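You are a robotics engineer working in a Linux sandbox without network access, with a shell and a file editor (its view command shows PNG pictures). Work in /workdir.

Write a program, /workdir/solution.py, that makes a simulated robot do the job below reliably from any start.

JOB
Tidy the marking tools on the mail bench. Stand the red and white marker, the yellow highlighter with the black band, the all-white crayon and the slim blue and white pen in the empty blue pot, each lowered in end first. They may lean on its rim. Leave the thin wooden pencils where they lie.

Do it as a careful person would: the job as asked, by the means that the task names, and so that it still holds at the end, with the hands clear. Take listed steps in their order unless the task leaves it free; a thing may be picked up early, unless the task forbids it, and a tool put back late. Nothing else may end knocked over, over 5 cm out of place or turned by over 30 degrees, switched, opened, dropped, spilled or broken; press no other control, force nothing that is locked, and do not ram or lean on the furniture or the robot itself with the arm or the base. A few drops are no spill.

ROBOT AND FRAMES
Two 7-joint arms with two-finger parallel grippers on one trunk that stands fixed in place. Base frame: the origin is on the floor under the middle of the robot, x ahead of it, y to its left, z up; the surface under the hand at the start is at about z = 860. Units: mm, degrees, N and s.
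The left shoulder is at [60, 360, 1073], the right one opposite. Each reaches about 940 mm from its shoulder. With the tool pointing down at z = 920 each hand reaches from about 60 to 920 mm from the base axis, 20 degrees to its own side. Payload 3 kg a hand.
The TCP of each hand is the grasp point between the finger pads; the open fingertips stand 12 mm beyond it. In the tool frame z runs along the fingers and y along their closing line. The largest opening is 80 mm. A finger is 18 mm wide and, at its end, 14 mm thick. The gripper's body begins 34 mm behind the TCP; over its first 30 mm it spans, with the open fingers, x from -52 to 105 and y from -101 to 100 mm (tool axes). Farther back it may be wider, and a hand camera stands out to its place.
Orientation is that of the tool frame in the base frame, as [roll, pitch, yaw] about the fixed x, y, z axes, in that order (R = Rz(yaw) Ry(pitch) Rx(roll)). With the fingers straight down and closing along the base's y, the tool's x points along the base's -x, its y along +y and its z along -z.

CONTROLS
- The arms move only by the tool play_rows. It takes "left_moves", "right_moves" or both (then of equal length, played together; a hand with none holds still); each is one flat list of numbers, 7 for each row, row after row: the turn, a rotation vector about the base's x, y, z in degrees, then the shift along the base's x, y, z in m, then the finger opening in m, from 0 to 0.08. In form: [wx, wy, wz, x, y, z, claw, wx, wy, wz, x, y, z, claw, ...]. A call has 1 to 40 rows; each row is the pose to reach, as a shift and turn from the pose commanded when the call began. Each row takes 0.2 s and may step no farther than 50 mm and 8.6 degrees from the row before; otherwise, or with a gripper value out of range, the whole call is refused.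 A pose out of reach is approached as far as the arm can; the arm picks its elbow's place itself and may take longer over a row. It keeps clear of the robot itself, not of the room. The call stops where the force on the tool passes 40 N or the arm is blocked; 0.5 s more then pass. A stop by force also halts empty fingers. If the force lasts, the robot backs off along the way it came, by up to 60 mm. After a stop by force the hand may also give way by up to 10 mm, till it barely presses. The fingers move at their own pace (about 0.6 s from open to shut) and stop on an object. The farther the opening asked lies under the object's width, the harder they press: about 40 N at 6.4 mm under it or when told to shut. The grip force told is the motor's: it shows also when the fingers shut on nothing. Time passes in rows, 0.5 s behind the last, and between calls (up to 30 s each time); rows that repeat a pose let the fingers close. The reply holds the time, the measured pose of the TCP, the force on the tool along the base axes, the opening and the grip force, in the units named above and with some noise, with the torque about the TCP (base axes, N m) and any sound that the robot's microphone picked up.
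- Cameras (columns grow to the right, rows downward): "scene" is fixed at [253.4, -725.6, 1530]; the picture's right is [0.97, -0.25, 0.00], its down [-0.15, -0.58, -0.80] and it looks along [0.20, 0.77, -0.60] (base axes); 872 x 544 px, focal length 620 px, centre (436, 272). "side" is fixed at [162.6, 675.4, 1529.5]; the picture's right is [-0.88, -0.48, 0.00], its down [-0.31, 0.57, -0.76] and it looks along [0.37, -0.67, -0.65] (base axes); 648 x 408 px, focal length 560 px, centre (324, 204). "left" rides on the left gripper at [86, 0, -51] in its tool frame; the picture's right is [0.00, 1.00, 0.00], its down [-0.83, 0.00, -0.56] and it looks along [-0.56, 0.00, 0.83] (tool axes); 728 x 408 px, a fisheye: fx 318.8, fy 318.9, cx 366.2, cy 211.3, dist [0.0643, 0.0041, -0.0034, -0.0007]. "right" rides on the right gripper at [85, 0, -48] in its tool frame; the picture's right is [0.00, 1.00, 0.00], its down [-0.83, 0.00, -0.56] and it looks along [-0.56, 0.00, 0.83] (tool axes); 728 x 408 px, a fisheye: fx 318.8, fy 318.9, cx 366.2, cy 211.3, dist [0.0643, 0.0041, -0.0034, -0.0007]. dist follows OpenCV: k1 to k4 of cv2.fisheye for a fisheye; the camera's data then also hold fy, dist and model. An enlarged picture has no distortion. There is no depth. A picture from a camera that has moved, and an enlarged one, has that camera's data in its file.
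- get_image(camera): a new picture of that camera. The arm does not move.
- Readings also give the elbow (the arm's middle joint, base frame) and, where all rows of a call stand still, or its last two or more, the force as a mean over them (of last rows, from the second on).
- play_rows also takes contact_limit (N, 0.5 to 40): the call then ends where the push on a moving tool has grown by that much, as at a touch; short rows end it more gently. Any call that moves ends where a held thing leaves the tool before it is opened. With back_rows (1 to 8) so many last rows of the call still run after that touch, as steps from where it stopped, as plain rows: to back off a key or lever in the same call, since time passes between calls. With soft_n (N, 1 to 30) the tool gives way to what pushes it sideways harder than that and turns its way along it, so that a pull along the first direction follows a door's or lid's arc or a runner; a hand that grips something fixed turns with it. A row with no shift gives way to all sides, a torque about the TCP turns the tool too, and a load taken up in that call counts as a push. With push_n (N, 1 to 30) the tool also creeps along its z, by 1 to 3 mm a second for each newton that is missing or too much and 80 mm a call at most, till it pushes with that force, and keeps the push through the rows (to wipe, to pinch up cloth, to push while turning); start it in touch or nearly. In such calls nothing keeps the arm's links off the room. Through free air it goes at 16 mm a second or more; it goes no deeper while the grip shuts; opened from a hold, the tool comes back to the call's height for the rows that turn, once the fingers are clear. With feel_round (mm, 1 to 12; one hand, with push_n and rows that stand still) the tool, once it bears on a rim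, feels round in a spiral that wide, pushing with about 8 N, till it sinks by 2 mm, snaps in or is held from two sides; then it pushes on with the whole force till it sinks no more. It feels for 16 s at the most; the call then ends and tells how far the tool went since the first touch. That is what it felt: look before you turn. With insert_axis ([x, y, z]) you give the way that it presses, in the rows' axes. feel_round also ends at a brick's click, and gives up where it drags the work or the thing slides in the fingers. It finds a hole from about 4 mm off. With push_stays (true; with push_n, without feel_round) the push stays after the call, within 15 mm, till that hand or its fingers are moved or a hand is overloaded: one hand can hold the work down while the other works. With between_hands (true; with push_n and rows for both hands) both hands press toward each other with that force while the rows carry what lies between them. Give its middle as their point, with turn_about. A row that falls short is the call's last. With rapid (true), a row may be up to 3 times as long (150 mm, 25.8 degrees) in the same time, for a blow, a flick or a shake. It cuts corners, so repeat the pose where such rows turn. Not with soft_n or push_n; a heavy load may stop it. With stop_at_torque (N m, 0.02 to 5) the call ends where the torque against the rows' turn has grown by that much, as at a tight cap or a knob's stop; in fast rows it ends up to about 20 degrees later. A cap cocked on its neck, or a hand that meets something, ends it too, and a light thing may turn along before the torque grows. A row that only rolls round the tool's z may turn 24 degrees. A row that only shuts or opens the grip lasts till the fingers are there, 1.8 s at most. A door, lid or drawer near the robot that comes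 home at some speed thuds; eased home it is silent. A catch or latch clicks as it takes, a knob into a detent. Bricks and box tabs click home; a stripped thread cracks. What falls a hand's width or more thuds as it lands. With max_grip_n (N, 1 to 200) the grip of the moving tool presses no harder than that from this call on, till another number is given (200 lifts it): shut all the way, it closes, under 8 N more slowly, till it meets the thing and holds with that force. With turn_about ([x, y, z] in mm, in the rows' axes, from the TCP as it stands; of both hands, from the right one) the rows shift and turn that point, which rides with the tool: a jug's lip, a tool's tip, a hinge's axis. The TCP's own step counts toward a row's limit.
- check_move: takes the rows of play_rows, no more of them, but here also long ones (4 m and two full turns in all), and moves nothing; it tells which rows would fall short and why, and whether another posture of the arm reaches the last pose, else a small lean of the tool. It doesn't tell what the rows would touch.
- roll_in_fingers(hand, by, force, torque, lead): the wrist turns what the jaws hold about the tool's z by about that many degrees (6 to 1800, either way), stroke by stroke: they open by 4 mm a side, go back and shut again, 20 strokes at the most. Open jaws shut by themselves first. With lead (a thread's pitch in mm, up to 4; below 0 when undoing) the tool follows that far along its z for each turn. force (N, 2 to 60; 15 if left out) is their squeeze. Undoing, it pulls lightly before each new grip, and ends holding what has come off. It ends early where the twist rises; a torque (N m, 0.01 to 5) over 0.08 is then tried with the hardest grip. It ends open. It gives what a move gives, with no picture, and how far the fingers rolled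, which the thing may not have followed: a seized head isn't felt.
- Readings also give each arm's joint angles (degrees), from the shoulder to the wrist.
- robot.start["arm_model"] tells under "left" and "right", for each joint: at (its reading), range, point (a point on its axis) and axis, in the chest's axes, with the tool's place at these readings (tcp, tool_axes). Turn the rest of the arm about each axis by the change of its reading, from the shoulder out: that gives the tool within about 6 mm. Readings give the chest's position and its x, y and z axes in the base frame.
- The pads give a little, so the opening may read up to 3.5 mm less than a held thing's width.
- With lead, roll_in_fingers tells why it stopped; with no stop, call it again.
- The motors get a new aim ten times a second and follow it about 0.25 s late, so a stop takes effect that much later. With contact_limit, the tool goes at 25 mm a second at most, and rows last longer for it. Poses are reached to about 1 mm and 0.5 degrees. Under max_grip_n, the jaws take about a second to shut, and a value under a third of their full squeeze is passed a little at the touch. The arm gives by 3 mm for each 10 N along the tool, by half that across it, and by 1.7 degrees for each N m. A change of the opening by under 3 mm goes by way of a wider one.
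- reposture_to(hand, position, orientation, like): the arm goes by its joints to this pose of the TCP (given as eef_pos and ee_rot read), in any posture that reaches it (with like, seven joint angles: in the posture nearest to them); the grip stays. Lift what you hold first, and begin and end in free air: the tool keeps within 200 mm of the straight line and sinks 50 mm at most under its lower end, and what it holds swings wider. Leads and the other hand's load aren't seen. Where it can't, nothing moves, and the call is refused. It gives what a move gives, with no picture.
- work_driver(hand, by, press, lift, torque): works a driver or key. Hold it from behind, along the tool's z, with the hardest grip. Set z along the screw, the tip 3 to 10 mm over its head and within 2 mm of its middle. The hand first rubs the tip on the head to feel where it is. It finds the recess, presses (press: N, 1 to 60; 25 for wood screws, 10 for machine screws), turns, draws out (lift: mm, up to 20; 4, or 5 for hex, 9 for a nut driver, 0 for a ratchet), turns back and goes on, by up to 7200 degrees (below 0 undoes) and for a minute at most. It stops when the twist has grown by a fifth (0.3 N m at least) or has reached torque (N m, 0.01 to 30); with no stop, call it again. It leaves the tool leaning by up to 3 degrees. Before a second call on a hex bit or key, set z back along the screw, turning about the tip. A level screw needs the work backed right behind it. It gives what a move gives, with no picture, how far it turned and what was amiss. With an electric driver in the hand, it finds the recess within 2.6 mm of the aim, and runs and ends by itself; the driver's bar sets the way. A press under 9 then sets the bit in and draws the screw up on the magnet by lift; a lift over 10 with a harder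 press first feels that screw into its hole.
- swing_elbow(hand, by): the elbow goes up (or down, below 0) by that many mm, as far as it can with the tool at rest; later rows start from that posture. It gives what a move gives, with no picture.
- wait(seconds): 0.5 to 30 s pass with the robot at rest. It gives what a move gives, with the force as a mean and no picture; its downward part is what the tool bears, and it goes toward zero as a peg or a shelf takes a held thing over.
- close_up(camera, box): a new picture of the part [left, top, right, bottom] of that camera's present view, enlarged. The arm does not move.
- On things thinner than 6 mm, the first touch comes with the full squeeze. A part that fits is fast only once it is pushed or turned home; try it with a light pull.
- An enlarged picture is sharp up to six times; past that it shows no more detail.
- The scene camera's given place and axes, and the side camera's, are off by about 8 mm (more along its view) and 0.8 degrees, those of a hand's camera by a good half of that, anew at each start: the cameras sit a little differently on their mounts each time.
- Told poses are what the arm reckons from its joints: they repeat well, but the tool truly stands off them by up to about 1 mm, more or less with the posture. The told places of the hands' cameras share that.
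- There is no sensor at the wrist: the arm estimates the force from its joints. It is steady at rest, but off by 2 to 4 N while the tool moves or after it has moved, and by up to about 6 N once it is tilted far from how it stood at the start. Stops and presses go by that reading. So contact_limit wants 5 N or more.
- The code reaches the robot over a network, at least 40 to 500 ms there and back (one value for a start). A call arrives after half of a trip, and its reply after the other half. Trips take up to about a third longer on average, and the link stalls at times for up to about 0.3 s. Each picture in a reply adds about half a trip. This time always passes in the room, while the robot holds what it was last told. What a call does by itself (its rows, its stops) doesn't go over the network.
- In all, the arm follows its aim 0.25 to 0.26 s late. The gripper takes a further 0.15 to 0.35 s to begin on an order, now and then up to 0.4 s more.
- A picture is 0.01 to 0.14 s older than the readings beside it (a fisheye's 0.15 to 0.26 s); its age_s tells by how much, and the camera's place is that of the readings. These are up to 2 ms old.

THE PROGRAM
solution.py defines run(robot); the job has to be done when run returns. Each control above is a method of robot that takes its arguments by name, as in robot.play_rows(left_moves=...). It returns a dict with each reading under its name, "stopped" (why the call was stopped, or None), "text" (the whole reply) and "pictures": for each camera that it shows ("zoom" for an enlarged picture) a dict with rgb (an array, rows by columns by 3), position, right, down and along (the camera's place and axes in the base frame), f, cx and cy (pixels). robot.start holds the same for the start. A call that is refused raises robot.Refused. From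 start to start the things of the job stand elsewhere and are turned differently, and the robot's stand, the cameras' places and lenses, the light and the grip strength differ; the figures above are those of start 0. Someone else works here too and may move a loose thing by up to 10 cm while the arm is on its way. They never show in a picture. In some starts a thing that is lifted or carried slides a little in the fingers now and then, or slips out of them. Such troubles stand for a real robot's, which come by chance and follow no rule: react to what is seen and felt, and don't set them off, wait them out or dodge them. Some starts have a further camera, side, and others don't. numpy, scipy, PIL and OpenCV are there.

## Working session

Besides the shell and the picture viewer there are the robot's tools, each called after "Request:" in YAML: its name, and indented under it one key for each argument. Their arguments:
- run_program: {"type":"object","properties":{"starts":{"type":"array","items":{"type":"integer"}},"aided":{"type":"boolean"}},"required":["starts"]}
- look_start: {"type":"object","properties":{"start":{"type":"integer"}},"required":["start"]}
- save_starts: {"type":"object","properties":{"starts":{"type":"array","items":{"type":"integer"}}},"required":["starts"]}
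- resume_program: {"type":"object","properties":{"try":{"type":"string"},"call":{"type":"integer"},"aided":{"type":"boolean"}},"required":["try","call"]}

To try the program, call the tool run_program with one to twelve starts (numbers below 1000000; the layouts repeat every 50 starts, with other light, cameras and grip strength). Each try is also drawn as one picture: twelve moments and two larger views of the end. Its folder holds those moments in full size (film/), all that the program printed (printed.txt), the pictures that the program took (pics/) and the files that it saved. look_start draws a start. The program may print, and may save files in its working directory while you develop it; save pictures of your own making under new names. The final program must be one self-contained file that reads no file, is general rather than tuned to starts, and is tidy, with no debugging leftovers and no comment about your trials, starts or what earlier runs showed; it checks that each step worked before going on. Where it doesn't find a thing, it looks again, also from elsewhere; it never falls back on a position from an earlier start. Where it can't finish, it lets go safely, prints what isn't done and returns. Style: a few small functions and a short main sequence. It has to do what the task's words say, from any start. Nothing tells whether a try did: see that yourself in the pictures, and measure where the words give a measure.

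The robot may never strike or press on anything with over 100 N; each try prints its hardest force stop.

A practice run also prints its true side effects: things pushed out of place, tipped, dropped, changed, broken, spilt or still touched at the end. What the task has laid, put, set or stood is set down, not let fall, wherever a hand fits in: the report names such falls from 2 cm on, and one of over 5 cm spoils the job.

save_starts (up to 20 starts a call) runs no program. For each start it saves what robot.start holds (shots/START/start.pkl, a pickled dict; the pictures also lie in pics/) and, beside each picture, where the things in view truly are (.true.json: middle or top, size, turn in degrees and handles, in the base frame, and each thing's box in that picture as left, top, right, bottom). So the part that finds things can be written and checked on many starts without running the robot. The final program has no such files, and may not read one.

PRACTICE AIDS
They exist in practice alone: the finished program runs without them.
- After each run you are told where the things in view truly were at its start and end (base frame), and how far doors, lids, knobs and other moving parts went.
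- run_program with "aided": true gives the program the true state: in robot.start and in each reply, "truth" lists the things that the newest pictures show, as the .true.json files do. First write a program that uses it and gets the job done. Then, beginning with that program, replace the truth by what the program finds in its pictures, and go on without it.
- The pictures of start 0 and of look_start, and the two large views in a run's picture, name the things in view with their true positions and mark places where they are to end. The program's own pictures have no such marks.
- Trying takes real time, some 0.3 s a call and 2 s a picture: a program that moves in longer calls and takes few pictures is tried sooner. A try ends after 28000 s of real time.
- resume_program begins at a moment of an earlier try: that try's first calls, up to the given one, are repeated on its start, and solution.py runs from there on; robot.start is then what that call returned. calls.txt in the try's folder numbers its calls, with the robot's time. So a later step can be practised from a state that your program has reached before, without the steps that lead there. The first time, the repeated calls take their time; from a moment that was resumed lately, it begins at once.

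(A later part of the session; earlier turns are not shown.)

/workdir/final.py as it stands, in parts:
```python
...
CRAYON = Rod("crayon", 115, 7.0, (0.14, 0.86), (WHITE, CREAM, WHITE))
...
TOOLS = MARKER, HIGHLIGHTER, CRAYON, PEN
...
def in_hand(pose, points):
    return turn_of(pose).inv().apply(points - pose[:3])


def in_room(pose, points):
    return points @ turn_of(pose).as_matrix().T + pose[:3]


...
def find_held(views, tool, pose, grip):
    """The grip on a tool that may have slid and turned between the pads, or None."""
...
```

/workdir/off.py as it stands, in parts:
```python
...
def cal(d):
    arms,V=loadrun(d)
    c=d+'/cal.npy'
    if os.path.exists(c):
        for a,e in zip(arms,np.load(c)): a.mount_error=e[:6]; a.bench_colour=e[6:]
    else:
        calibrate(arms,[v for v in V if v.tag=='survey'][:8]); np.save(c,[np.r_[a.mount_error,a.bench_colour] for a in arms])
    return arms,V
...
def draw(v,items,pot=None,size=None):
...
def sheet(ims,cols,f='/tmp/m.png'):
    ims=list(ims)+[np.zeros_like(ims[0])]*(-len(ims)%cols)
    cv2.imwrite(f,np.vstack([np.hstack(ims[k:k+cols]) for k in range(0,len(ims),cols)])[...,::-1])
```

```bash
cd /workdir && cat dev.py; cat off.py; cat t22.py; ls runs/017_start43 runs/017_start43/pics | head -150; cat runs/017_start43/trace.txt | cut -c1-220 | head -120
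```

```text
# ======== development wrapper (not part of the final file)
import json as _json, sys as _sys, time as _time
_LOG=[]; _TRUTH={}; _ARMS=[]; _out=open('trace.txt','w'); _S={'score':None,'t':0,'n':0}
_TN={MARKER:'marker',HIGHLIGHTER:'highlighter',CRAYON:'lumber crayon',PEN:'pen'}
np.set_printoptions(precision=1,suppress=True,linewidth=200)
def _p(*a): print('[%d %.0fs]'%(_S['n'],_S['t']),*a,file=_out,flush=True)
def _c(n): return np.array(_TRUTH[n]['centre']) if n in _TRUTH else np.full(3,np.nan)
class _Spy:
    def __init__(s,r): s.r=r; s.start=r.start; s.Refused=r.Refused
    def __getattr__(s,n):
        def f(**k):
            _S['n']+=1
            r=getattr(s.r,n)(**k); _S['t']=r.get('time',_S['t'])
            _TRUTH.update({t['name']:t for t in r.get('truth',[])})
            if n=='check_move' and 'short' in r['text']: _p('      check:',r['text'][:200])
            if n=='play_rows' and (r['stopped'] or 'heard' in r['text']): _p('      stop:',(r['stopped'] or '')[:110],[l for l in r['text'].split('\n') if 'heard' in l])
            return r
        return f
_look=Arm.look
def _look2(self,at=None):
    v=_look(self,at); fr=_sys._getframe(1); tool=fr.f_locals.get('tool'); grip=fr.f_locals.get('grip')
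    _LOG.append(dict(tag=fr.f_code.co_name+(' '+tool.name if tool else ''),arm=self.name,n=_S['n'],grip=None if grip is None else grip.tolist(),poses={self.name:self.pose.tolist()},widths={self.name:self.width},truth={k:t for k,t in _TRUTH.items() if k in [*_TN.values(),'pencil pot','sample parcel']}))
    _json.dump(_LOG,open('log.json','w')); return v
Arm.look=_look2
_move=Arm.move
def _move2(self,*g,**k):
    ok=_move(self,*g,**k)
    if not ok: _p('      move fell short in',_sys._getframe(1).f_code.co_name,self.name,self.pose,'off',self.pose-g[-1] if g else '',self.joints,'w',self.width)
    return ok
Arm.move=_move2
_climb=climb
def climb(score,seeds,spread,enough):
    b=_climb(score,seeds,spread,-9); _S['score']=s=round(float(score(b[None])[0]),2); _S['best']=b
    return b if s>=enough else None
def _wrap(name,say):
    f=globals()[name]
    def g(*a,**k):
        r=f(*a,**k); _p(say(r,*a,**k)); return r
    globals()[name]=g
def _err(r,tool): return 'NONE %s'%_S['best'] if r is None else 'at %s err %s'%(r.mean(0),r.mean(0)-_c(_TN[tool]))
def _cal(r,arms,views): np.save('cal.npy',[np.r_[a.mount_error,a.bench_colour] for a in arms]); return 'calibrate %s'%[(a.mount_error,a.bench_colour.round(2).tolist()) for a in arms]
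_wrap('calibrate',_cal)
_wrap('find_lying',lambda r,v,tool,pot,enough,near=None:'  lying%s %s %s %s'%('' if near is None else ' near',tool.name,_S['score'],_err(r,tool)))
_wrap('find_standing',lambda r,v,tool,*a:'  standing %s %s %s %s'%(tool.name,_S['score'],_err(r,tool),_S['best']))
_wrap('find_held',lambda r,v,tool,pose,grip:'  held %s %s %s %s'%(tool.name,_S['score'],_err(None if r is None else in_room(pose,r),tool),_S['best']))
_wrap('find_pot',lambda r,v:'  pot%d %s %s'%(len(v),_S['score'],'NONE' if r is None else 'at %s err %s'%(r[:2],(r-_c('pencil pot'))[:2])))
_wrap('find_obstacles',lambda r,v:'  parcel at %s err %s front err %.0f'%(r[1][0].mean(0)[:2],(r[1][0].mean(0)-_c('sample parcel'))[:2],r[0]-_c('sample parcel')[0]+294))
_wrap('plan_pick',lambda r,b,tool:'PLAN %s %s'%(tool.name,r and (r[0].name,r[2],r[3],r[1][1].round(),r[1][-1].round())))
_wrap('plan_shift',lambda r,b,tool:'SHIFT %s %s'%(tool.name,r and (r[0].name,r[2],r[3],r[1][1].round(),r[1][-1].round())))
_wrap('plan_place',lambda r,b,arm,tool,grip,*a:'  place %s'%(r and (r[1].round(),'room %.1f'%hand_gap(b,r[1][None],2*tool.radius+4,tool)[0],'gap %.1f'%(gap_to_things(b,np.linspace(*in_room(r[1],grip),20),tool).min()-tool.radius)),))
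_wrap('pick',lambda r,b,arm,*a:'  pick %s w %s'%('FAILED' if r is None else 'ok',arm.width))
_wrap('lower_in',lambda r,*a:'  lower %s'%('ok' if r else 'FAILED'))
_wrap('tidy',lambda r,b,tool:'tidy %s %s'%(tool.name,'ok' if r else 'FAILED'))
_run=run
def run(robot):
    _run(_Spy(robot)); _p('END cpu %.0f'%_time.process_time())
# offline harness
import json,glob,pickle,re,os,time,sys,types
src=''.join(open(f).read() for f in ['p1_head.py','p2_arm.py','p3_see.py','p4_plan.py','p5_job.py'])
open('_all.py','w').write(src)
from _all import *
import _all
TN={MARKER:'marker',HIGHLIGHTER:'highlighter',CRAYON:'lumber crayon',PEN:'pen'}
class FakeArm:
    def __init__(s,name): s.name=name; s.side=1 if name=='left' else -1; s.mount_error=np.zeros(6); s.bench_colour=np.zeros(3)
def loadrun(d):
    L=json.load(open(d+'/log.json'))
    fs=sorted(f for f in glob.glob(d+'/pics/*.png') if not os.path.basename(f).startswith('000_'))
    arms={n:FakeArm(n) for n in('left','right')}
    out=[]
    for l,f in zip(L,fs):
        p=json.load(open(f[:-4]+'.json')); p['rgb']=cv2.imread(f)[...,::-1].copy()
        a=arms[l['arm']]
        a.pose=np.array(l['poses'][a.name] if 'poses' in l else l['pose']); a.width=l['widths'][a.name] if 'widths' in l else l['width']
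        v=View(a,p); v.tag=l['tag']; v.truth=l['truth']; v.log=l; v.file=f; v.pose=a.pose
        out.append(v)
    return list(arms.values()),out
def tends(truth,tool):
    t=truth[TN[tool]]; ti=np.radians(t['tilt'])
    d=heading(float(t['yaw']))*np.cos(ti)
    return np.array(t['centre'])+np.outer([1,-1],d)*tool.length/2
def tpot(truth): return np.r_[truth['pencil pot']['centre'][:2],BENCH]
RUNS=[f'runs/004_start{s}' for s in(1,4,5,6,7,8,9,10)]
def cal(d):
    arms,V=loadrun(d)
    c=d+'/cal.npy'
    if os.path.exists(c):
        for a,e in zip(arms,np.load(c)): a.mount_error=e[:6]; a.bench_colour=e[6:]
    else:
        calibrate(arms,[v for v in V if v.tag=='survey'][:8]); np.save(c,[np.r_[a.mount_error,a.bench_colour] for a in arms])
    return arms,V
np.set_printoptions(precision=2,suppress=True,linewidth=200)

def draw(v,items,pot=None,size=None):
    im=v.picture['rgb'].copy()
    for tool,e in items:
        P,*_=outline(tool,e[None],v.eye)
        for p in v.pixels(P[0]): cv2.circle(im,tuple(int(x) for x in p.clip(-9999,9999).round()),2,{MARKER:(255,0,255),HIGHLIGHTER:(0,255,255),CRAYON:(0,255,0),PEN:(255,128,0)}[tool],-1)
    if pot is not None:
        for p in v.pixels(pot+UP*90+36*heading(np.arange(0.,360,10))): cv2.circle(im,tuple(int(x) for x in p.clip(-9999,9999).round()),2,(255,255,255),-1)
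    if size:
        k=size/max(im.shape); im=cv2.resize(im,None,fx=k,fy=k,interpolation=cv2.INTER_AREA); o=np.zeros((size,size,3),np.uint8); o[:im.shape[0],:im.shape[1]]=im[:size,:size]; im=o
    return im
def sheet(ims,cols,f='/tmp/m.png'):
    ims=list(ims)+[np.zeros_like(ims[0])]*(-len(ims)%cols)
    cv2.imwrite(f,np.vstack([np.hstack(ims[k:k+cols]) for k in range(0,len(ims),cols)])[...,::-1])
from t19 import *
import collections
N={t.name:t for t in TOOLS}; res=collections.defaultdict(list)
for d in sys.argv[1:]:
    arms,V=cal(d)
    for v,w in zip(V,V[1:]):
        if v.tag.startswith(('stand ','see_grip ')):
            tool=N[v.tag.split()[1]]; grip=np.array(v.log['grip'])
            if tool not in (CRAYON,PEN): continue
            grips=lambda slips: grip @ Rot.from_euler("y", slips[..., 3:], degrees=True).as_matrix() + slips[..., None, :3]
            score=lambda slips: rod_score([v,w], tool, in_room(v.pose, grips(slips))) - np.abs(slips) @ [0.002, 0.01, 0.002, 0.001]
            seeds=np.array(list(product(range(-18, 19, 6), [0], range(-18, 19, 6), range(-60, 61, 2))),float)
            a=climb(score,seeds,[3,2,3,2],-9); tip=lambda s:grips(s)[:,np.linalg.norm(grip,axis=1).argmax()]
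            b=climb(lambda s:score(s)-(np.linalg.norm(np.cross(tip(s)-tip(a[None]),unit(grip[1]-grip[0])),axis=1)<16),seeds,[3,2,3,2],-9)
            print(d[5:],tool.name,'%.2f'%score(a[None])[0],a.round(),'false %.2f'%score(b[None])[0],b.round())
runs/017_start43:
cal.npy
calls.txt
film
film.png
log.json
pics
printed.txt
solution.py
trace.txt

runs/017_start43/pics:
000_left.json
000_left.png
000_right.json
000_right.png
000_scene.json
000_scene.png
000_side.json
000_side.png
006_left.json
006_left.png
009_left.json
009_left.png
013_left.json
013_left.png
015_left.json
015_left.png
022_right.json
022_right.png
024_right.json
024_right.png
028_right.json
028_right.png
030_right.json
030_right.png
037_zoom.json
037_zoom.png
039_zoom.json
039_zoom.png
042_zoom.json
042_zoom.png
044_zoom.json
044_zoom.png
052_zoom.json
052_zoom.png
053_right.json
053_right.png
056_right.json
056_right.png
058_right.json
058_right.png
065_right.json
065_right.png
066_zoom.json
066_zoom.png
071_zoom.json
071_zoom.png
081_zoom.json
081_zoom.png
083_zoom.json
083_zoom.png
085_zoom.json
085_zoom.png
088_zoom.json
088_zoom.png
095_zoom.json
095_zoom.png
096_right.json
096_right.png
099_right.json
099_right.png
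101_right.json
101_right.png
107_right.json
107_right.png
108_zoom.json
108_zoom.png
112_zoom.json
112_zoom.png
122_zoom.json
122_zoom.png
124_zoom.json
124_zoom.png
126_zoom.json
126_zoom.png
129_zoom.json
129_zoom.png
136_zoom.json
136_zoom.png
137_left.json
137_left.png
139_left.json
139_left.png
142_left.json
142_left.png
147_left.json
147_left.png
148_zoom.json
148_zoom.png
158_zoom.json
158_zoom.png
161_zoom.json
161_zoom.png
163_zoom.json
163_zoom.png
165_zoom.json
165_zoom.png
172_left.json
172_left.png
173_zoom.json
173_zoom.png
177_zoom.json
177_zoom.png
186_zoom.json
186_zoom.png
188_zoom.json
188_zoom.png
191_zoom.json
191_zoom.png
193_zoom.json
193_zoom.png
202_left.json
202_left.png
204_left.json
204_left.png
207_left.json
207_left.png
209_left.json
209_left.png
215_right.json
215_right.png
217_right.json
217_right.png
220_right.json
220_right.png
222_right.json
222_right.png
228_zoom.json
228_zoom.png
230_zoom.json
230_zoom.png
233_zoom.json
233_zoom.png
235_zoom.json
235_zoom.png
242_zoom.json
242_zoom.png
243_left.json
243_left.png
[27 47s] calibrate [(array([ 0.1,  0.7, -0.6, -0.4,  0.3, -0.5]), [4.82, 0.19, 0.33]), (array([-0.5, -3.1,  9.2, -0.1, -0.4, -0.1]), [5.02, 0.22, 0.35])]
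[27 47s]   parcel at [ 550. -228.] err [0. 2.] front err -2
[27 47s]   pot8 0.84 at [391.9 156.4] err [-0.1 -0.6]
[27 47s]   lying marker 0.43 at [294.9 -48.9 868. ] err [-2.1  0.1  0. ]
[27 47s]   lying highlighter 0.53 at [ 405.  -250.   867.5] err [ 1.  -1.   0.5]
[27 47s]   lying crayon 0.3 at [340.8 305.7 867. ] err [-5.2 -0.3  0. ]
[27 47s]   lying pen 0.58 at [415.6 467.4 864.5] err [-2.4 -0.6  0.5]
[38 92s]   pot4 0.75 at [390.2 156.4] err [-1.8 -0.6]
[39 92s] PLAN marker ('right', 45, 20, array([254., -21., 876., 180., -45., 326.]), array([380., 134., 979., 178.,  53., 278.]))
[41 105s]   pot1 0.79 at [389.4 155.6] err [-2.6 -1.4]
[42 105s]   lying near marker 0.52 at [295.6 -49.4 868. ] err [-1.4 -0.4  0. ]
[44 112s]   lying near marker 0.56 at [294.8 -49.2 868. ] err [-2.2 -0.2  0. ]
[46 116s]   lying near marker 0.52 at [295.3 -49.2 868. ] err [-1.7 -0.2  0. ]
[48 121s]   pick ok w 12.2
[49 121s]   place (array([380., 134., 979., 178.,  52., 278.]), 'room 13.2', 'gap 6.5')
[52 125s]   pot1 0.75 at [389.5 156. ] err [-2.5 -1. ]
[52 125s]   held marker 0.36 at [ 383.3  126.8 1094.1] err [ 1.3 -0.2  1.1] [ 1.1  2.  -0.   0.9]
[53 125s]   place (array([380., 135., 980., 178.,  51., 276.]), 'room 14.0', 'gap 6.5')
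[55 135s]       stop: stopped in row 5 (right hand): the force on the tool changed by as much as was asked; the commanded pose now l []
[55 135s]       move fell short in lower_in right [379.2 134.4 981.7 177.7  51.3 276.3] off [ 0.2 -1.9 15.3  0.2  0.1 -0.1] [   4.6   11.    50.2  130.9   82.6   27.3 -118.2] w 12.2
[56 135s]   pot1 0.65 at [389.7 156.4] err [-2.3 -0.6]
[59 141s]   lower ok
[73 170s]   pot4 0.65 at [390.2 156.5] err [-1.8 -0.5]
[73 170s]   standing marker 0.28 at [373.  144.2 932.9] err [-2.  -0.8  0.9] [-20.4  -2.6 -16.4 -14.7   2.1   1. ]
[73 170s] tidy marker ok
[74 170s] PLAN highlighter ('right', 45, 20, array([ 372., -213.,  876.,  180.,  -45.,  312.]), array([413., 143., 979., 168.,  45., 311.]))
[76 180s]   pot1 0.62 at [389.2 156.2] err [-2.8 -0.8]
[77 180s]   lying near highlighter 0.52 at [ 404.4 -248.   867.5] err [0.4 1.  0.5]
[79 187s]   lying near highlighter 0.48 at [ 403.9 -248.5  867.5] err [-0.1  0.5  0.5]
[81 192s]   lying near highlighter 0.42 at [ 403.8 -249.4  867.5] err [-0.2 -0.4  0.5]
[83 196s]   pick ok w 11.3
[84 196s]   place (array([413., 143., 979., 168.,  45., 311.]), 'room 6.5', 'gap 3.5')
[87 200s]   pot1 0.62 at [389.2 156.3] err [-2.8 -0.7]
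[87 200s]   held highlighter 0.37 at [ 419.1  161.8 1095. ] err [0.1 1.8 1. ] [-1.4  1.4  0.7  0. ]
[88 200s]   place (array([414., 138., 978., 171.,  49., 305.]), 'room 6.4', 'gap 6.7')
[90 210s]       stop: stopped in row 5 (right hand): the force on the tool changed by as much as was asked; the commanded pose now l []
[90 210s]       move fell short in lower_in right [414.1 137.9 979.9 170.9  48.9 304.3] off [ 2.1 -0.  15.5  0.  -0.2 -0.2] [   9.2   24.7   37.2  111.4   41.9   58.8 -110.2] w 11.3
[91 210s]   pot1 0.53 at [389.4 156.5] err [-2.6 -0.5]
[94 216s]   lower ok
[108 245s]   pot4 0.52 at [390.1 156.3] err [-1.9 -0.7]
[108 245s]   standing marker 0.28 at [374.9 144.1 932.6] err [-1.1 -1.9  0.6] [-14.7  -2.3 -15.3 -14.9   1.9   1. ]
[108 245s]   standing highlighter 0.26 at [400.2 162.7 926.8] err [-1.8 -0.3 -0.2] [ -3.1 -20.8  15.2  16.7   2.4  -1. ]
[108 245s] tidy highlighter ok
[109 245s] PLAN crayon ('left', 10, 12, array([357., 261., 876., 180., -10., 110.]), array([374., 176., 969., 163.,  77.,  84.]))
[111 252s]   pot1 0.45 at [392.2 158.5] err [0.2 1.5]
[112 252s]   lying near crayon 0.45 at [343.5 306.2 867. ] err [-2.5  0.2  0. ]
[114 259s]   lying near crayon 0.31 at [344.1 304.2 867. ] err [-1.9 -1.8  0. ]
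[116 264s]   lying near crayon 0.19 at [343.9 306.1 867. ] err [-2.1  0.1  0. ]
[118 268s]   pick ok w 12.2
[119 268s]   place (array([374., 175., 969., 164.,  77.,  84.]), 'room 3.5', 'gap 3.9')
[122 272s]   pot1 0.54 at [392.5 154.7] err [ 0.5 -2.3]
[122 272s]   held crayon 0.28 at [ 371.4  152.  1088.8] err [  1.4 -11.    3.8] [-1.8 -2.2  2.3  8.1]
[123 272s]   place (array([373., 181., 967., 159.,  71.,  63.]), 'room 0.8', 'gap 1.0')
[125 279s]       stop: stopped in row 3 (left hand): the force on the tool changed by as much as was asked; the commanded pose now li []
[125 279s]       move fell short in lower_in left [ 362.9  183.7 1056.7  158.4   71.4   62.5] off [-12.1   2.9 103.2  -0.3  -0.   -0.1] [  36.4  -34.7  -36.   164.1   62.6   64.5 -135.6] w 12.2
[126 281s]   lower FAILED
[140 310s]   pot4 0.66 at [391.4 157.1] err [-0.6  0.1]
[140 310s]   standing marker 0.24 at [375.  146.9 931.2] err [-0.  -0.1 -0.8] [-15.5  -0.1 -16.6 -13.1   0.5   1. ]
[140 310s]   standing highlighter 0.3 at [399.6 162.7 926.1] err [-2.4 -0.3 -0.9] [ -9.6 -21.9  15.4  16.8   3.   -1. ]
[141 310s]   place (array([410., 162., 967., 192.,  75., 112.]), 'room 1.0', 'gap 2.3')
[144 317s]   pot1 0.59 at [392.7 155. ] err [ 0.7 -2. ]
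[144 317s]   held crayon 0.27 at [ 417.   155.  1086.7] err [  2.  -16.    4.7] [-2.6 -1.9  3.9  0.5]
[145 317s]   place (array([377., 186., 968., 181.,  69., 113.]), 'room 2.2', 'gap 3.5')
[147 327s]       stop: stopped in row 5 (left hand): the force on the tool changed by as much as was asked; the commanded pose now li []
[147 327s]       move fell short in lower_in left [376.7 186.4 967.4 180.9  69.3 113. ] off [ 0.  -0.4 13.9  0.1  0.2  0. ] [  16.6  -24.9   -7.   173.1  105.9   53.3 -148.2] w 12.2
[148 327s]   pot1 0.4 at [394.4 142.1] err [-0.6 -1.9]
[151 333s]   lower ok
[165 360s]   pot4 0.41 at [393.2 143.9] err [-1.8 -0.1]
[165 360s]   standing marker 0.28 at [377.6 132.1 933.1] err [-1.4 -0.9  1.1] [-15.4  -3.1 -15.7 -14.    2.2   1. ]
[165 360s]   standing highlighter 0.26 at [401.7 150.8 927. ] err [-2.3 -0.2  1. ] [ -5.3 -21.8  13.8  17.9   3.5  -1. ]
[165 360s]   standing crayon 0.01 NONE [16.5 -0.  -8.4 25.  -0.   1. ] [16.5 -0.  -8.4 25.  -0.   1. ]
[165 360s] tidy crayon FAILED
[192 410s]   parcel at [ 548. -228.] err [-2.  2.] front err -2
[192 410s]   pot8 0.39 at [394.5 143.7] err [-0.5 -0.3]
[192 410s]   lying crayon 0.09 NONE [332.2 635.6 185.4]
[192 410s]   lying pen 0.6 at [415.7 467.2 864.5] err [-2.3 -0.8  0.5]
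[203 443s]   pot4 0.43 at [393.3 144. ] err [-1.7  0. ]
[203 443s]   standing marker 0.28 at [377.8 132.  932.8] err [-1.2 -1.   0.8] [-15.4  -2.3 -15.5 -14.5   2.    1. ]
[203 443s]   standing highlighter 0.28 at [402.1 150.7 926.1] err [-1.9 -0.3  0.1] [ -5.1 -22.   14.3  18.2   2.5  -1. ]
[203 443s]   standing crayon 0.02 NONE [25.7  3.5 -5.6 25.8  1.4  1. ] [25.7  3.5 -5.6 25.8  1.4  1. ]
[204 443s] PLAN pen ('left', 37, 20, array([465., 473., 875., 180., -37., 186.]), array([373., 158., 981., 174.,  45.,  75.]))
[206 460s]   pot1 0.54 at [395.3 142.8] err [ 0.3 -1.2]
[207 460s]   lying near pen 0.55 at [416.4 467.9 864.5] err [-1.6 -0.1  0.5]
[209 467s]   lying near pen 0.43 at [416.8 467.  864.5] err [-1.2 -1.   0.5]
[211 471s]   lying near pen 0.42 at [417.2 467.  864.5] err [-0.8 -1.   0.5]
[213 475s]   pick ok w 6.2
[214 475s]   place (array([385., 161., 982., 183.,  48.,  43.]), 'room 7.7', 'gap 3.5')
[218 482s]   pot1 0.56 at [395.7 143. ] err [ 0.7 -1. ]
[218 482s]   held pen 0.49 at [ 373.2  145.7 1096.3] err [-0.8  0.7 -0.7] [-0.2  0.9 -0.9 -0.8]
[219 482s]   place (array([384., 161., 981., 183.,  48.,  45.]), 'room 7.4', 'gap 3.5')
[221 491s]       stop: stopped in row 5 (left hand): the force on the tool changed by as much as was asked; the commanded pose now li []
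[221 491s]       move fell short in lower_in left [384.1 161.2 983.1 183.3  48.6  44.9] off [-0.8 -1.3 16.   0.2  0.1 -0.1] [  25.4   -4.3  -11.6  140.5   37.6   79.6 -141.8] w 6.2
[222 491s]   pot1 0.54 at [395.5 140.2] err [-0.5 -3.8]
[225 497s]   lower ok
[239 524s]   pot4 0.43 at [394.2 143.6] err [-1.8 -0.4]
[239 524s]   standing marker 0.25 at [382.  126.3 932.3] err [-2.  -1.7  0.3] [-16.1  -4.1 -11.1 -20.9   2.2   1. ]
[239 524s]   standing highlighter 0.28 at [407.2 144.3 927.6] err [-1.8 -0.7  0.6] [ -4.9 -22.9  19.6   9.5   3.   -1. ]
[239 524s]   standing crayon 0.02 NONE [-16.8  14.2 -22.  -14.8   1.2   1. ] [-16.8  14.2 -22.  -14.8   1.2   1. ]
[239 524s]   standing pen 0.33 at [373.1 139.6 929.8] err [-0.9  0.6  0.8] [-13.6  20.2 -23.5 -11.8   3.2  -1. ]
[239 524s] tidy pen FAILED
[266 576s]   parcel at [ 550. -228.] err [0. 2.] front err -2
[266 576s]   pot8 0.35 at [395.7 143.4] err [-0.3 -0.6]
[266 576s]   lying crayon 0.29 at [434.1 174.9 867. ] err [-2.9 -0.1  1. ]
[277 604s]   pot4 0.43 at [394.1 143.6] err [-1.9 -0.4]
[277 604s]   standing marker 0.25 at [381.8 126.1 932.4] err [-2.2 -1.9  0.4] [-16.2  -4.7 -11.3 -20.9   2.3   1. ]
[277 604s]   standing highlighter 0.28 at [407.  144.  927.4] err [-2.  -1.   0.4] [ -5.3 -23.4  19.7   9.4   2.9  -1. ]
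[277 604s]   standing pen 0.32 at [372.8 139.8 930. ] err [-1.2  0.8  1. ] [-14.4  20.8 -23.5 -11.6   3.6  -1. ]
[278 604s] PLAN crayon ('left', 45, 12, array([477., 154., 876., 180., -45., 154.]), array([385., 168., 969., 173.,  45., 115.]))
[280 614s]   pot1 0.42 at [395.1 140.7] err [-0.9 -3.3]
[281 614s]   lying near crayon 0.34 at [435.1 176.6 867. ] err [-1.9  1.6  1. ]
[283 620s]   lying near crayon 0.32 at [437.3 175.2 867. ] err [0.3 0.2 1. ]
[285 625s]   lying near crayon 0.29 at [437.6 175.  867. ] err [ 0.6 -0.   1. ]
[287 629s]   pick ok w 13.8
[288 629s]   place (array([397., 161., 969., 180.,  36.,   0.]), 'room 1.1', 'gap 3.5')
[292 635s]   pot1 0.48 at [395.3 140.1] err [-0.7 -3.9]
[292 635s]   held crayon 0.12 at [ 369.7  160.7 1083.1] err [-0.3  0.7  0.1] [ 0.3  0.3  0.4 -0.3]
[293 635s]   place (array([397., 161., 969., 180.,  36.,   1.]), 'room 1.4', 'gap 3.5')
[295 645s]       stop: stopped in row 5 (left hand): the force on the tool changed by as much as was asked; the commanded pose now li []
[295 645s]       move fell short in lower_in left [396.2 161.3 972.2 180.9  36.1   0.8] off [-2.7  0.1 16.7  0.5 -0.1  0. ] [  18.4    1.2    5.6  131.3   13.5   81.6 -161.6] w 13.8
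[296 645s]   pot1 0.43 at [395.  140.4] err [-1.  -3.6]
```

```bash
cd /workdir && cat > t28.py <<'E'
from off import *
d=sys.argv[1]
arms,V=cal(d)
N={t.name:t for t in TOOLS}
ims=[]
for i,(v,w) in enumerate(zip(V,V[1:])):
    if v.tag.startswith('check_grip crayon'):
        tool=CRAYON; grip=np.array(v.log['grip'])
        g=find_held([v,w],tool,v.pose,grip)
        print(i,v.file,w.file,grip,g,v.truth['lumber crayon'],in_hand(v.pose,np.array(v.truth['lumber crayon']['centre'])))
        if len(ims)<4:
            for x in (v,w): ims.append(draw(x,[(tool,in_room(v.pose,g))],size=728))
sheet(ims,2)
E
OMP_NUM_THREADS=1 python3 t28.py runs/017_start43
```

```text
38 runs/017_start43/pics/147_left.png runs/017_start43/pics/148_zoom.png [[102.1   -0.    26.7 ]
 [-11.09  -0.     6.34]] [[ 95.62  -0.    43.06]
 [-13.48  -0.     6.7 ]] {'name': 'lumber crayon', 'centre': [370.0, 163.0, 1085.0], 'size': [115.0, 13.0, 15.0], 'yaw': 41.0, 'tilt': 88, 'foot_top_z': [1027.0, 1143.0]} [47.03  0.23 15.01]
44 runs/017_start43/pics/172_left.png runs/017_start43/pics/173_zoom.png [[ 95.56  -0.    43.16]
 [-13.62  -0.     7.05]] [[ 92.62  -0.    47.2 ]
 [-16.44  -0.    10.71]] {'name': 'lumber crayon', 'centre': [415.0, 171.0, 1082.0], 'size': [115.0, 13.0, 15.0], 'yaw': 138.0, 'tilt': 85, 'foot_top_z': [1024.0, 1140.0]} [46.67  1.01 14.92]
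90 runs/017_start43/pics/333_left.png runs/017_start43/pics/334_zoom.png [[-13.22   0.    -1.23]
 [ 67.95   0.    80.23]] [[-12.91   0.    -0.69]
 [ 68.69   0.    80.35]] {'name': 'lumber crayon', 'centre': [370.0, 160.0, 1083.0], 'size': [115.0, 13.0, 15.0], 'yaw': 2.0, 'tilt': 82, 'foot_top_z': [1024.0, 1141.0]} [28.15  0.7  39.74]
```

View /tmp/m.png

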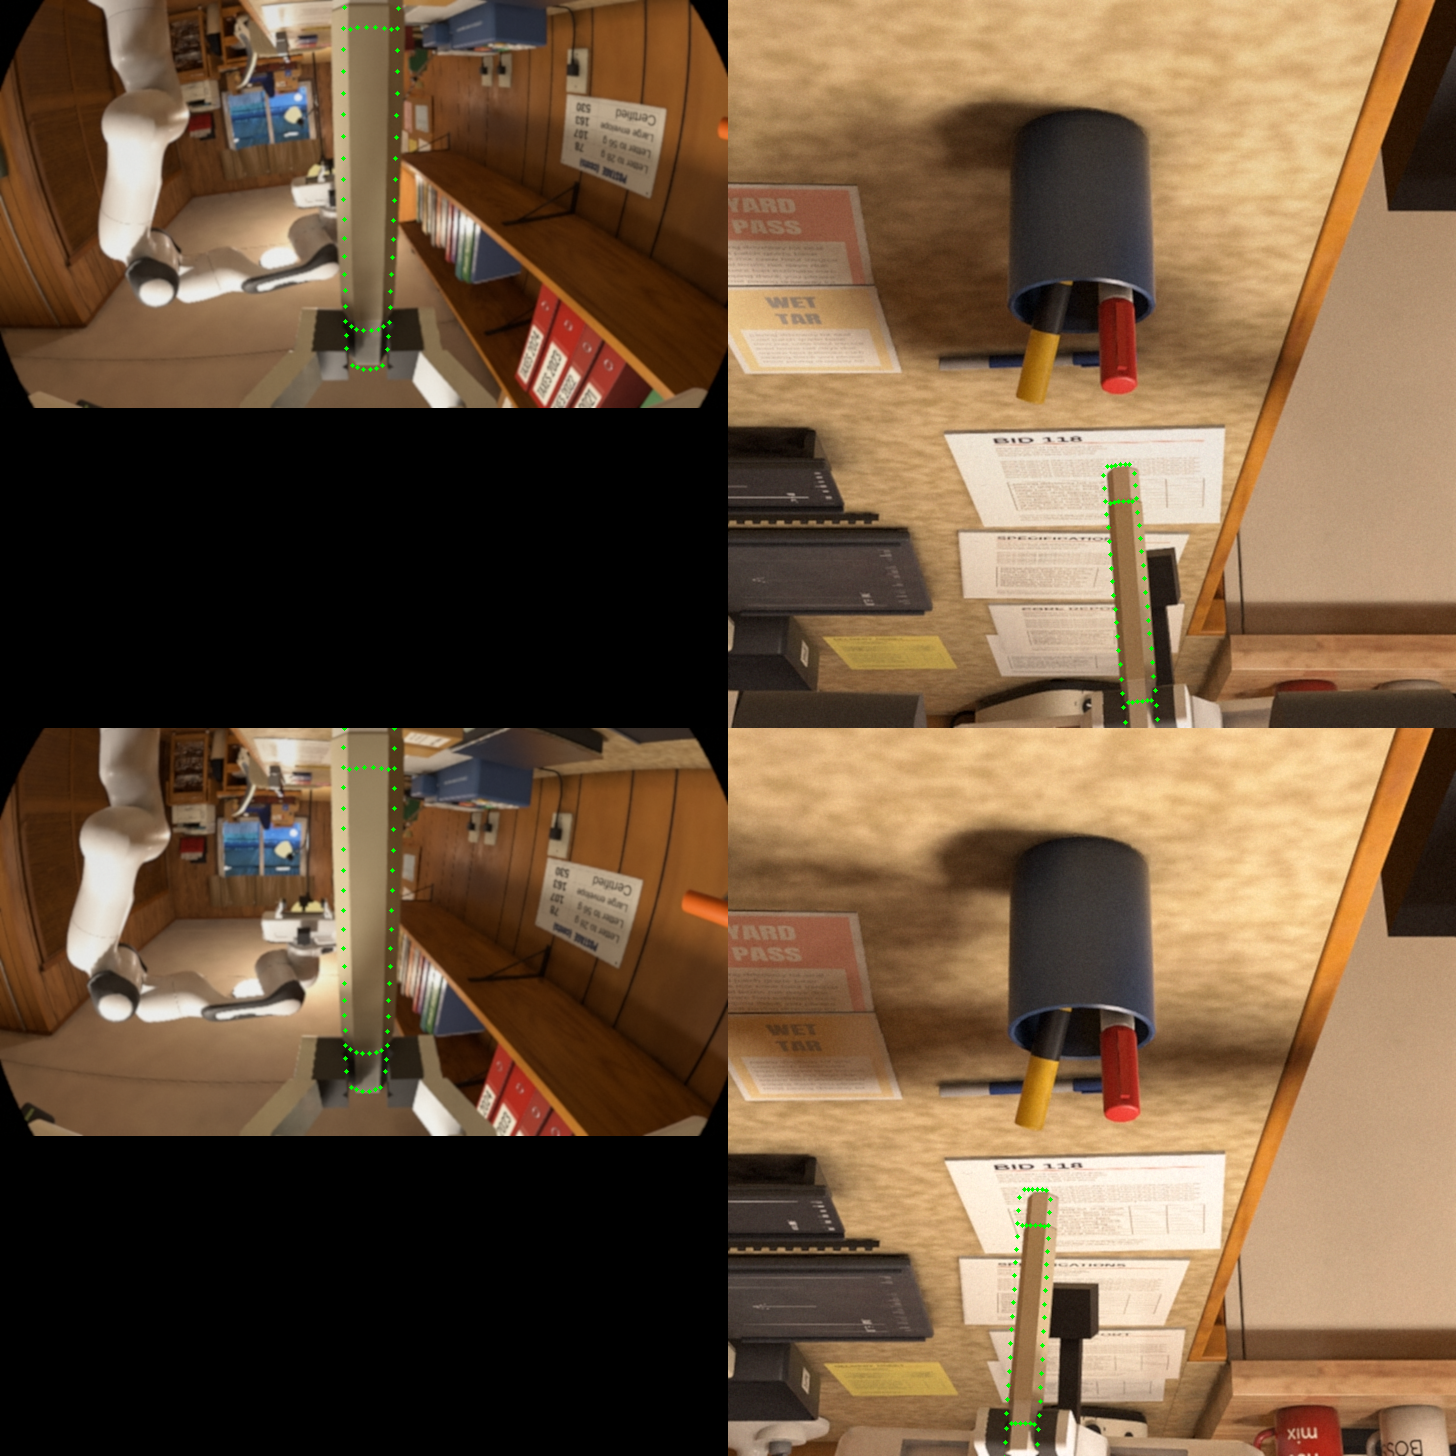

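```bash
cd /workdir && ls runs | sed 's/_.*//' | uniq -c; for f in runs/01[0-7]_*/trace.txt; do grep -H "held " $f; done | python3 -c "
import sys,re,numpy as np
for l in sys.stdin:
    m=re.search(r'err \[([^\]]*)\]',l)
    if not m: print(l.strip()[:200]); continue
    e=np.array(m.group(1).split(),float)
    if np.linalg.norm(e)>4: print(l.strip()[:200])
"; cat runs/01[0-7]_*/trace.txt | grep -c "held ";  cat runs/01[0-7]_*/trace.txt | grep -c "lower ok"; grep -c "lower FAILED" runs/01[0-7]_*/trace.txt | grep -v ":0"
```

```text
      1 002
      4 003
      8 004
      1 005
      2 006
      3 007
      5 008
      8 009
      1 010
      6 011
     10 012
      1 013
     12 014
      3 015
     12 016
      3 017
runs/011_start57/trace.txt:[124 305s]   held crayon 0.21 at [ 340.6  105.  1082.1] err [ 1.6 -3.  -4.9] [ 4.3  1.   0.2 -3.2]
runs/011_start59/trace.txt:[122 319s]   held crayon 0.1 at [ 353.2  -86.  1086.1] err [ 0.2 -3.   3.1] [-5.3 -1.5  3.   0.6]
runs/011_start59/trace.txt:[159 415s]   held pen 0.44 at [ 327.9  -80.  1094.5] err [-1.1  4.   0.5] [ 1.9  0.2 -0.7 -2.2]
runs/011_start60/trace.txt:[85 216s]       stop: stopped in row 8 (right hand): the held thing left the tool; the commanded pose is now the measured one []
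runs/011_start68/trace.txt:[86 205s]       stop: stopped in row 15 (right hand): the held thing left the tool; the commanded pose is now the measured one ['heard: thud']
runs/012_start100/trace.txt:[83 207s]       stop: stopped in row 7 (right hand): the held thing left the tool; the commanded pose is now the measured one []
runs/012_start100/trace.txt:[173 433s]       stop: stopped in row 8 (left hand): the held thing left the tool; the commanded pose is now the measured one []
runs/012_start105/trace.txt:[85 224s]       stop: stopped in row 19 (right hand): the held thing left the tool; the commanded pose is now the measured one ['heard: thud']
runs/012_start108/trace.txt:[118 294s]       stop: stopped in row 7 (left hand): the held thing left the tool; the commanded pose is now the measured one []
runs/012_start116/trace.txt:[176 404s]   held crayon 0.2 at [ 378.8  288.  1082.5] err [-0.2 -4.  -0.5] [-1.1 -0.5  5.2  0. ]
runs/012_start152/trace.txt:[173 420s]   held crayon 0.22 at [ 540.3   32.4 1089.3] err [-2.7  2.4  2.3] [-5.5  2.2  1.5 -3. ]
runs/015_start21/trace.txt:[201 504s]       stop: stopped in row 8 (left hand): the held thing left the tool; the commanded pose is now the measured one []
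runs/017_start43/trace.txt:[122 272s]   held crayon 0.28 at [ 371.4  152.  1088.8] err [  1.4 -11.    3.8] [-1.8 -2.2  2.3  8.1]
runs/017_start43/trace.txt:[144 317s]   held crayon 0.27 at [ 417.   155.  1086.7] err [  2.  -16.    4.7] [-2.6 -1.9  3.9  0.5]
99
89
runs/012_start112/trace.txt:1
runs/017_start43/trace.txt:1
```

```bash
cd /workdir && grep -v "standing\|lying\|pot[148] \|parcel\|stop: stopped" runs/017_start39/trace.txt | cut -c1-230 | awk '{k=$3" "$4; if ($3=="check:") {n++; if(n>2) next} else n=0; print}' | head -70
```

```text
[27 58s] calibrate [(array([ 5. ,  0.4, -4.4,  0.2,  0. , -0.9]), [5.01, 0.22, 0.36]), (array([ 1. ,  1.4, -1.7, -0.2,  0.1, -0.2]), [4.86, 0.22, 0.38])]
[39 105s] PLAN marker ('right', 45, 20, array([607.,  86., 876., 180., -45., 307.]), array([762.,  -0., 979., 178.,  53., 278.]))
[48 135s]   pick ok w 12.2
[48 135s]   place None
[54 157s] tidy marker FAILED
[93 260s] PLAN marker ('right', 45, 20, array([608.,  85., 876., 180., -45., 307.]), array([762.,  -0., 979., 178.,  53., 278.]))
[102 290s]   pick ok w 12.2
[102 290s]   place None
[108 312s] tidy marker FAILED
[147 418s] PLAN marker ('right', 20, 20, array([608.,  85., 876., 180., -20., 307.]), array([762.,  -0., 979., 174.,  77., 274.]))
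[156 447s]   pick ok w 12.2
[157 447s]   place (array([762.,  -0., 979., 174.,  77., 274.]), 'room 15.0', 'gap 6.5')
[160 452s]   held marker 0.51 at [ 765.8   -6.  1094.5] err [-1.2  1.   0.5] [-0.1  1.2  1.3 -0.4]
[161 452s]   place (array([761.,  -2., 979., 170.,  78., 264.]), 'room 15.4', 'gap 6.5')
[163 464s]       move fell short in lower_in right [761.5  -1.9 980.9 169.5  77.5 263.8] off [ 0.9 -1.9 15.4 -0.5 -0.1 -0.4] [ -18.6   64.1   53.8   76.    40.3   52.4 -108.9] w 12.0
[167 471s]   lower ok
[181 508s] tidy marker ok
[182 508s] PLAN highlighter ('right', 45, 12, array([ 594., -275.,  876.,  180.,  -45.,   29.]), array([786.,  13., 989., 178.,  38., 218.]))
[192 546s]   pick ok w 11.3
[193 546s]   place (array([786.,  21., 989., 184.,  37., 243.]), 'room 5.8', 'gap 3.5')
[197 556s]   held highlighter 0.4 at [ 791.7   45.1 1093.7] err [-2.3  0.1  0.7] [ 1.1  0.7 -0.7  2.3]
[198 556s]   place (array([787.,  22., 989., 184.,  35., 245.]), 'room 6.3', 'gap 3.5')
[200 567s]       move fell short in lower_in right [786.8  21.7 991.2 183.7  34.7 244.9] off [ 0.4  2.3 16.2  0.  -0.   0.3] [-13.2  59.4  57.1  77.2 -39.7  36.  -23. ] w 11.3
[204 575s]   lower ok
[218 616s] tidy highlighter ok
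[219 616s] PLAN crayon ('left', 37, 12, array([688., 175., 876., 180., -37.,  28.]), array([793.,  38., 969., 180.,  53.,  80.]))
[228 644s]   pick ok w 12.3
[229 644s]   place (array([777.,  46., 969., 182.,  49., 142.]), 'room 0.4', 'gap 1.5')
[233 652s]   held crayon 0.31 at [ 793.7   36.3 1085. ] err [-1.3  1.3  2. ] [ 1.3 -1.  -0.8  1.8]
[234 652s]   place (array([778.,  44., 970., 182.,  47., 144.]), 'room 0.2', 'gap 1.5')
[236 663s]       move fell short in lower_in left [778.1  44.3 974.3 182.   47.  143.4] off [ 1.1 -0.6 18.4 -0.2  0.3 -0.2] [  5.9  37.9  23.8  98.8  29.2   0.7 -47.5] w 12.2
[240 671s]   lower ok
[254 706s] tidy crayon ok
[255 706s] PLAN pen ('left', 45, 20, array([655., 280., 875., 180., -45.,  56.]), array([746.,  30., 981., 178.,  40.,  98.]))
[264 739s]   pick ok w 6.3
[265 739s]   place (array([746.,  30., 982., 178.,  40.,  98.]), 'room 5.2', 'gap 1.9')
[268 744s]   held pen 0.45 at [ 748.7   -5.7 1096. ] err [-0.3  1.3  1. ] [ 1.6 -0.5  2.5 15.9]
[269 744s]   place (array([745.,  30., 985., 176.,  25.,  96.]), 'room 6.3', 'gap -0.3')
[271 756s]       move fell short in lower_in left [745.5  29.  986.7 175.8  24.7  96.5] off [-0.4 -2.4 16.  -0.1 -0.3  0.2] [  5.   37.1  22.4  86.1   9.1  43.5 -66.9] w 6.3
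[275 764s]   lower ok
[289 800s] tidy pen ok
[289 800s] END cpu 124
```

```bash
cd /workdir && python3 - <<'E'
import re,glob,numpy as np
np.set_printoptions(precision=1,suppress=True)
D=[]
for f in sorted(glob.glob('runs/01[0-7]_*/trace.txt')):
    b=None; ds=[]
    for l in open(f):
        m=re.search(r'pot(\d) (\S+) (NONE|at \[([^\]]*)\] err \[([^\]]*)\])',l)
        if not m: continue
        if m.group(3)=='NONE': print(f,l.strip()); continue
        p=np.array(m.group(4).split(),float); e=np.array(m.group(5).split(),float)
        if m.group(1)!='1': b=p
        else:
            ds.append(p-b)
            if np.linalg.norm(p-b)>5.5: print(f[5:-10],l.strip(),'diff',p-b)
    D+=ds
D=np.array(D); print(len(D),np.percentile(np.linalg.norm(D,axis=1),[50,90,99]))
E
cat t14.py | head -40; cat ed.py; cat rep.py
```

```text
runs/011_start60/trace.txt [131 330s]   pot1 0.07 NONE
runs/012_start111/trace.txt [127 336s]   pot1 -0.03 NONE
runs/017_start40/trace.txt [199 469s]   pot1 0.13 NONE
runs/017_start40/trace.txt [214 500s]   pot1 0.19 NONE
017_start43 [148 327s]   pot1 0.4 at [394.4 142.1] err [-0.6 -1.9] diff [  3. -15.]
284 [1.5 3.3 5.2]
from t9 import *
import _all
Arm.can_follow=lambda s,g:True
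st,T=load(1); r=R(); r.start=st
rng=np.random.default_rng(int(sys.argv[1])); N=0; ST=[]; bad=[]
def parked(b):
    for a in b.arms:
        a.joints=np.array([-10,-30,-10,125,0,85,-100.]); tcp,turn,*_=a.reckon(a.joints[None]); a.pose=np.r_[tcp[0],unwrapped(turn.as_euler('xyz',degrees=True)[0],180-90*a.side)]
        q=follow(a,[[400,a.side*max(480,a.side*b.pot[1]+340),1240,180,25,180-90*a.side]])
    return q
for it in range(int(sys.argv[2])):
    b=Bench(r); e=256+rng.choice([0,0,50,50,100,150,200]); dy=rng.choice([-50,0,50,100,150])
    mid=np.array([e+294,-330+dy,860.]); half=PARCEL*[.5,.5,1]+5
    b.front=e; b.obstacles=np.array([(mid-half,mid+half),*[([e+d,-2000,0],[2000,2000,860+h]) for d,h in BACK_ROWS]])
    b.pot=np.array([e+rng.uniform(27,235),dy+rng.uniform(-170,170),860]); q=parked(b)
    if it==0: print(q)
    for t,(y0,y1) in zip(TOOLS,[(-370,40),(-480,-80),(-160,320),(0,400)]):
        while 1:
            c=np.array([e+rng.uniform(0,255),dy+rng.uniform(y0,y1),860+t.radius]); ends=c+np.outer([1,-1],heading(rng.uniform(0,360)))*t.length/2
            if gap_to_things(b,np.linspace(*ends,15),t).min()>t.radius+10: break
        b.lying[t]=ends
    for a in b.arms:
        sv=(b.pot-a.model['point'][0])*[1,1,0]; ahead=bearing(sv); mm=b.pot-unit(sv)*max(np.linalg.norm(sv)-640,0)
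        sp=a.rehearse(np.array([[np.r_[mm+50*heading(y)+260*UP,180,0,y] for y in ahead+180+a.side*np.linspace(-165,70,4)]+[a.pose]]),b)
        if sp<1: print('potlook',a.name,b.pot,sp)
    for t in TOOLS:
        N+=1; p=plan_pick(b,t)
        if p is None:
            print('NONE',t.name,'e',e,'c',b.lying[t].mean(0)[:2].round(),'yaw %.0f'%bearing(b.lying[t][0]-b.lying[t][1]),'pot',b.pot[:2].round(),'parcel',mid[:2],flush=True); bad.append((t.name,b.pot,b.obstacles,{k.name:v for k,v in b.lying.items()},{k.name:v for k,v in b.standing.items()})); b.lying.pop(t); continue
        a,route,tilt,inset=p; ST.append((TOOLS.index(t),tilt,inset,hand_gap(b,route[-1][None],2*t.radius+4,t)[0],gap_to_things(b,np.linspace(*in_room(route[-1],in_hand(route[1],b.lying[t])),20),t).min()-t.radius)); b.standing[t]=in_room(route[-1],in_hand(route[1],b.lying.pop(t)))
ST=np.array(ST)
for i in range(4): print(TOOLS[i].name,np.percentile(ST[ST[:,0]==i,1:],[0,10,50],axis=0).T.round(1).tolist())
print(N,len(bad)); pickle.dump(bad,open(f'/tmp/bad{sys.argv[1]}.pkl','wb'))
def sub(f,*pairs):
    s=open(f).read()
    for a,b in pairs:
        assert a in s,(f,a); s=s.replace(a,b)
    open(f,'w').write(s)
def cut(f,a,b,new):
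    s=open(f).read(); i=s.index(a); j=s.index(b,i) if b else len(s); open(f,'w').write(s[:i]+new+s[j:])
import sys,re,collections
for d in sys.argv[1:]:
    S=collections.defaultdict(list); print('==',d)
    for l in open(d+'/trace.txt'):
        m=re.search(r'\]\s+(lying near|lying|standing|held) (\w+) (-?[\d.]+) (at|NONE)',l)
        if m: S[m[1]+' '+m[2][:3]].append(float(m[3]))
        m=re.search(r'(pot\d) (-?[\d.]+)',l)
        if m: S[m[1]].append(float(m[2]))
        m=re.search(r'short in lower_in.* off \[\s*(\S+)\s+(\S+)\s+(\S+)',l)
        if m and float(m[3])<21: continue
        if re.search(r'FAILED|NONE|short in|None|SHIFT|END|passed its|left the tool',l): print('  ',l.rstrip()[:175])
    print('   min:',{k:min(v) for k,v in S.items() if min(v)<(0.2 if k[0] in 'sh' else 0.35)})
```

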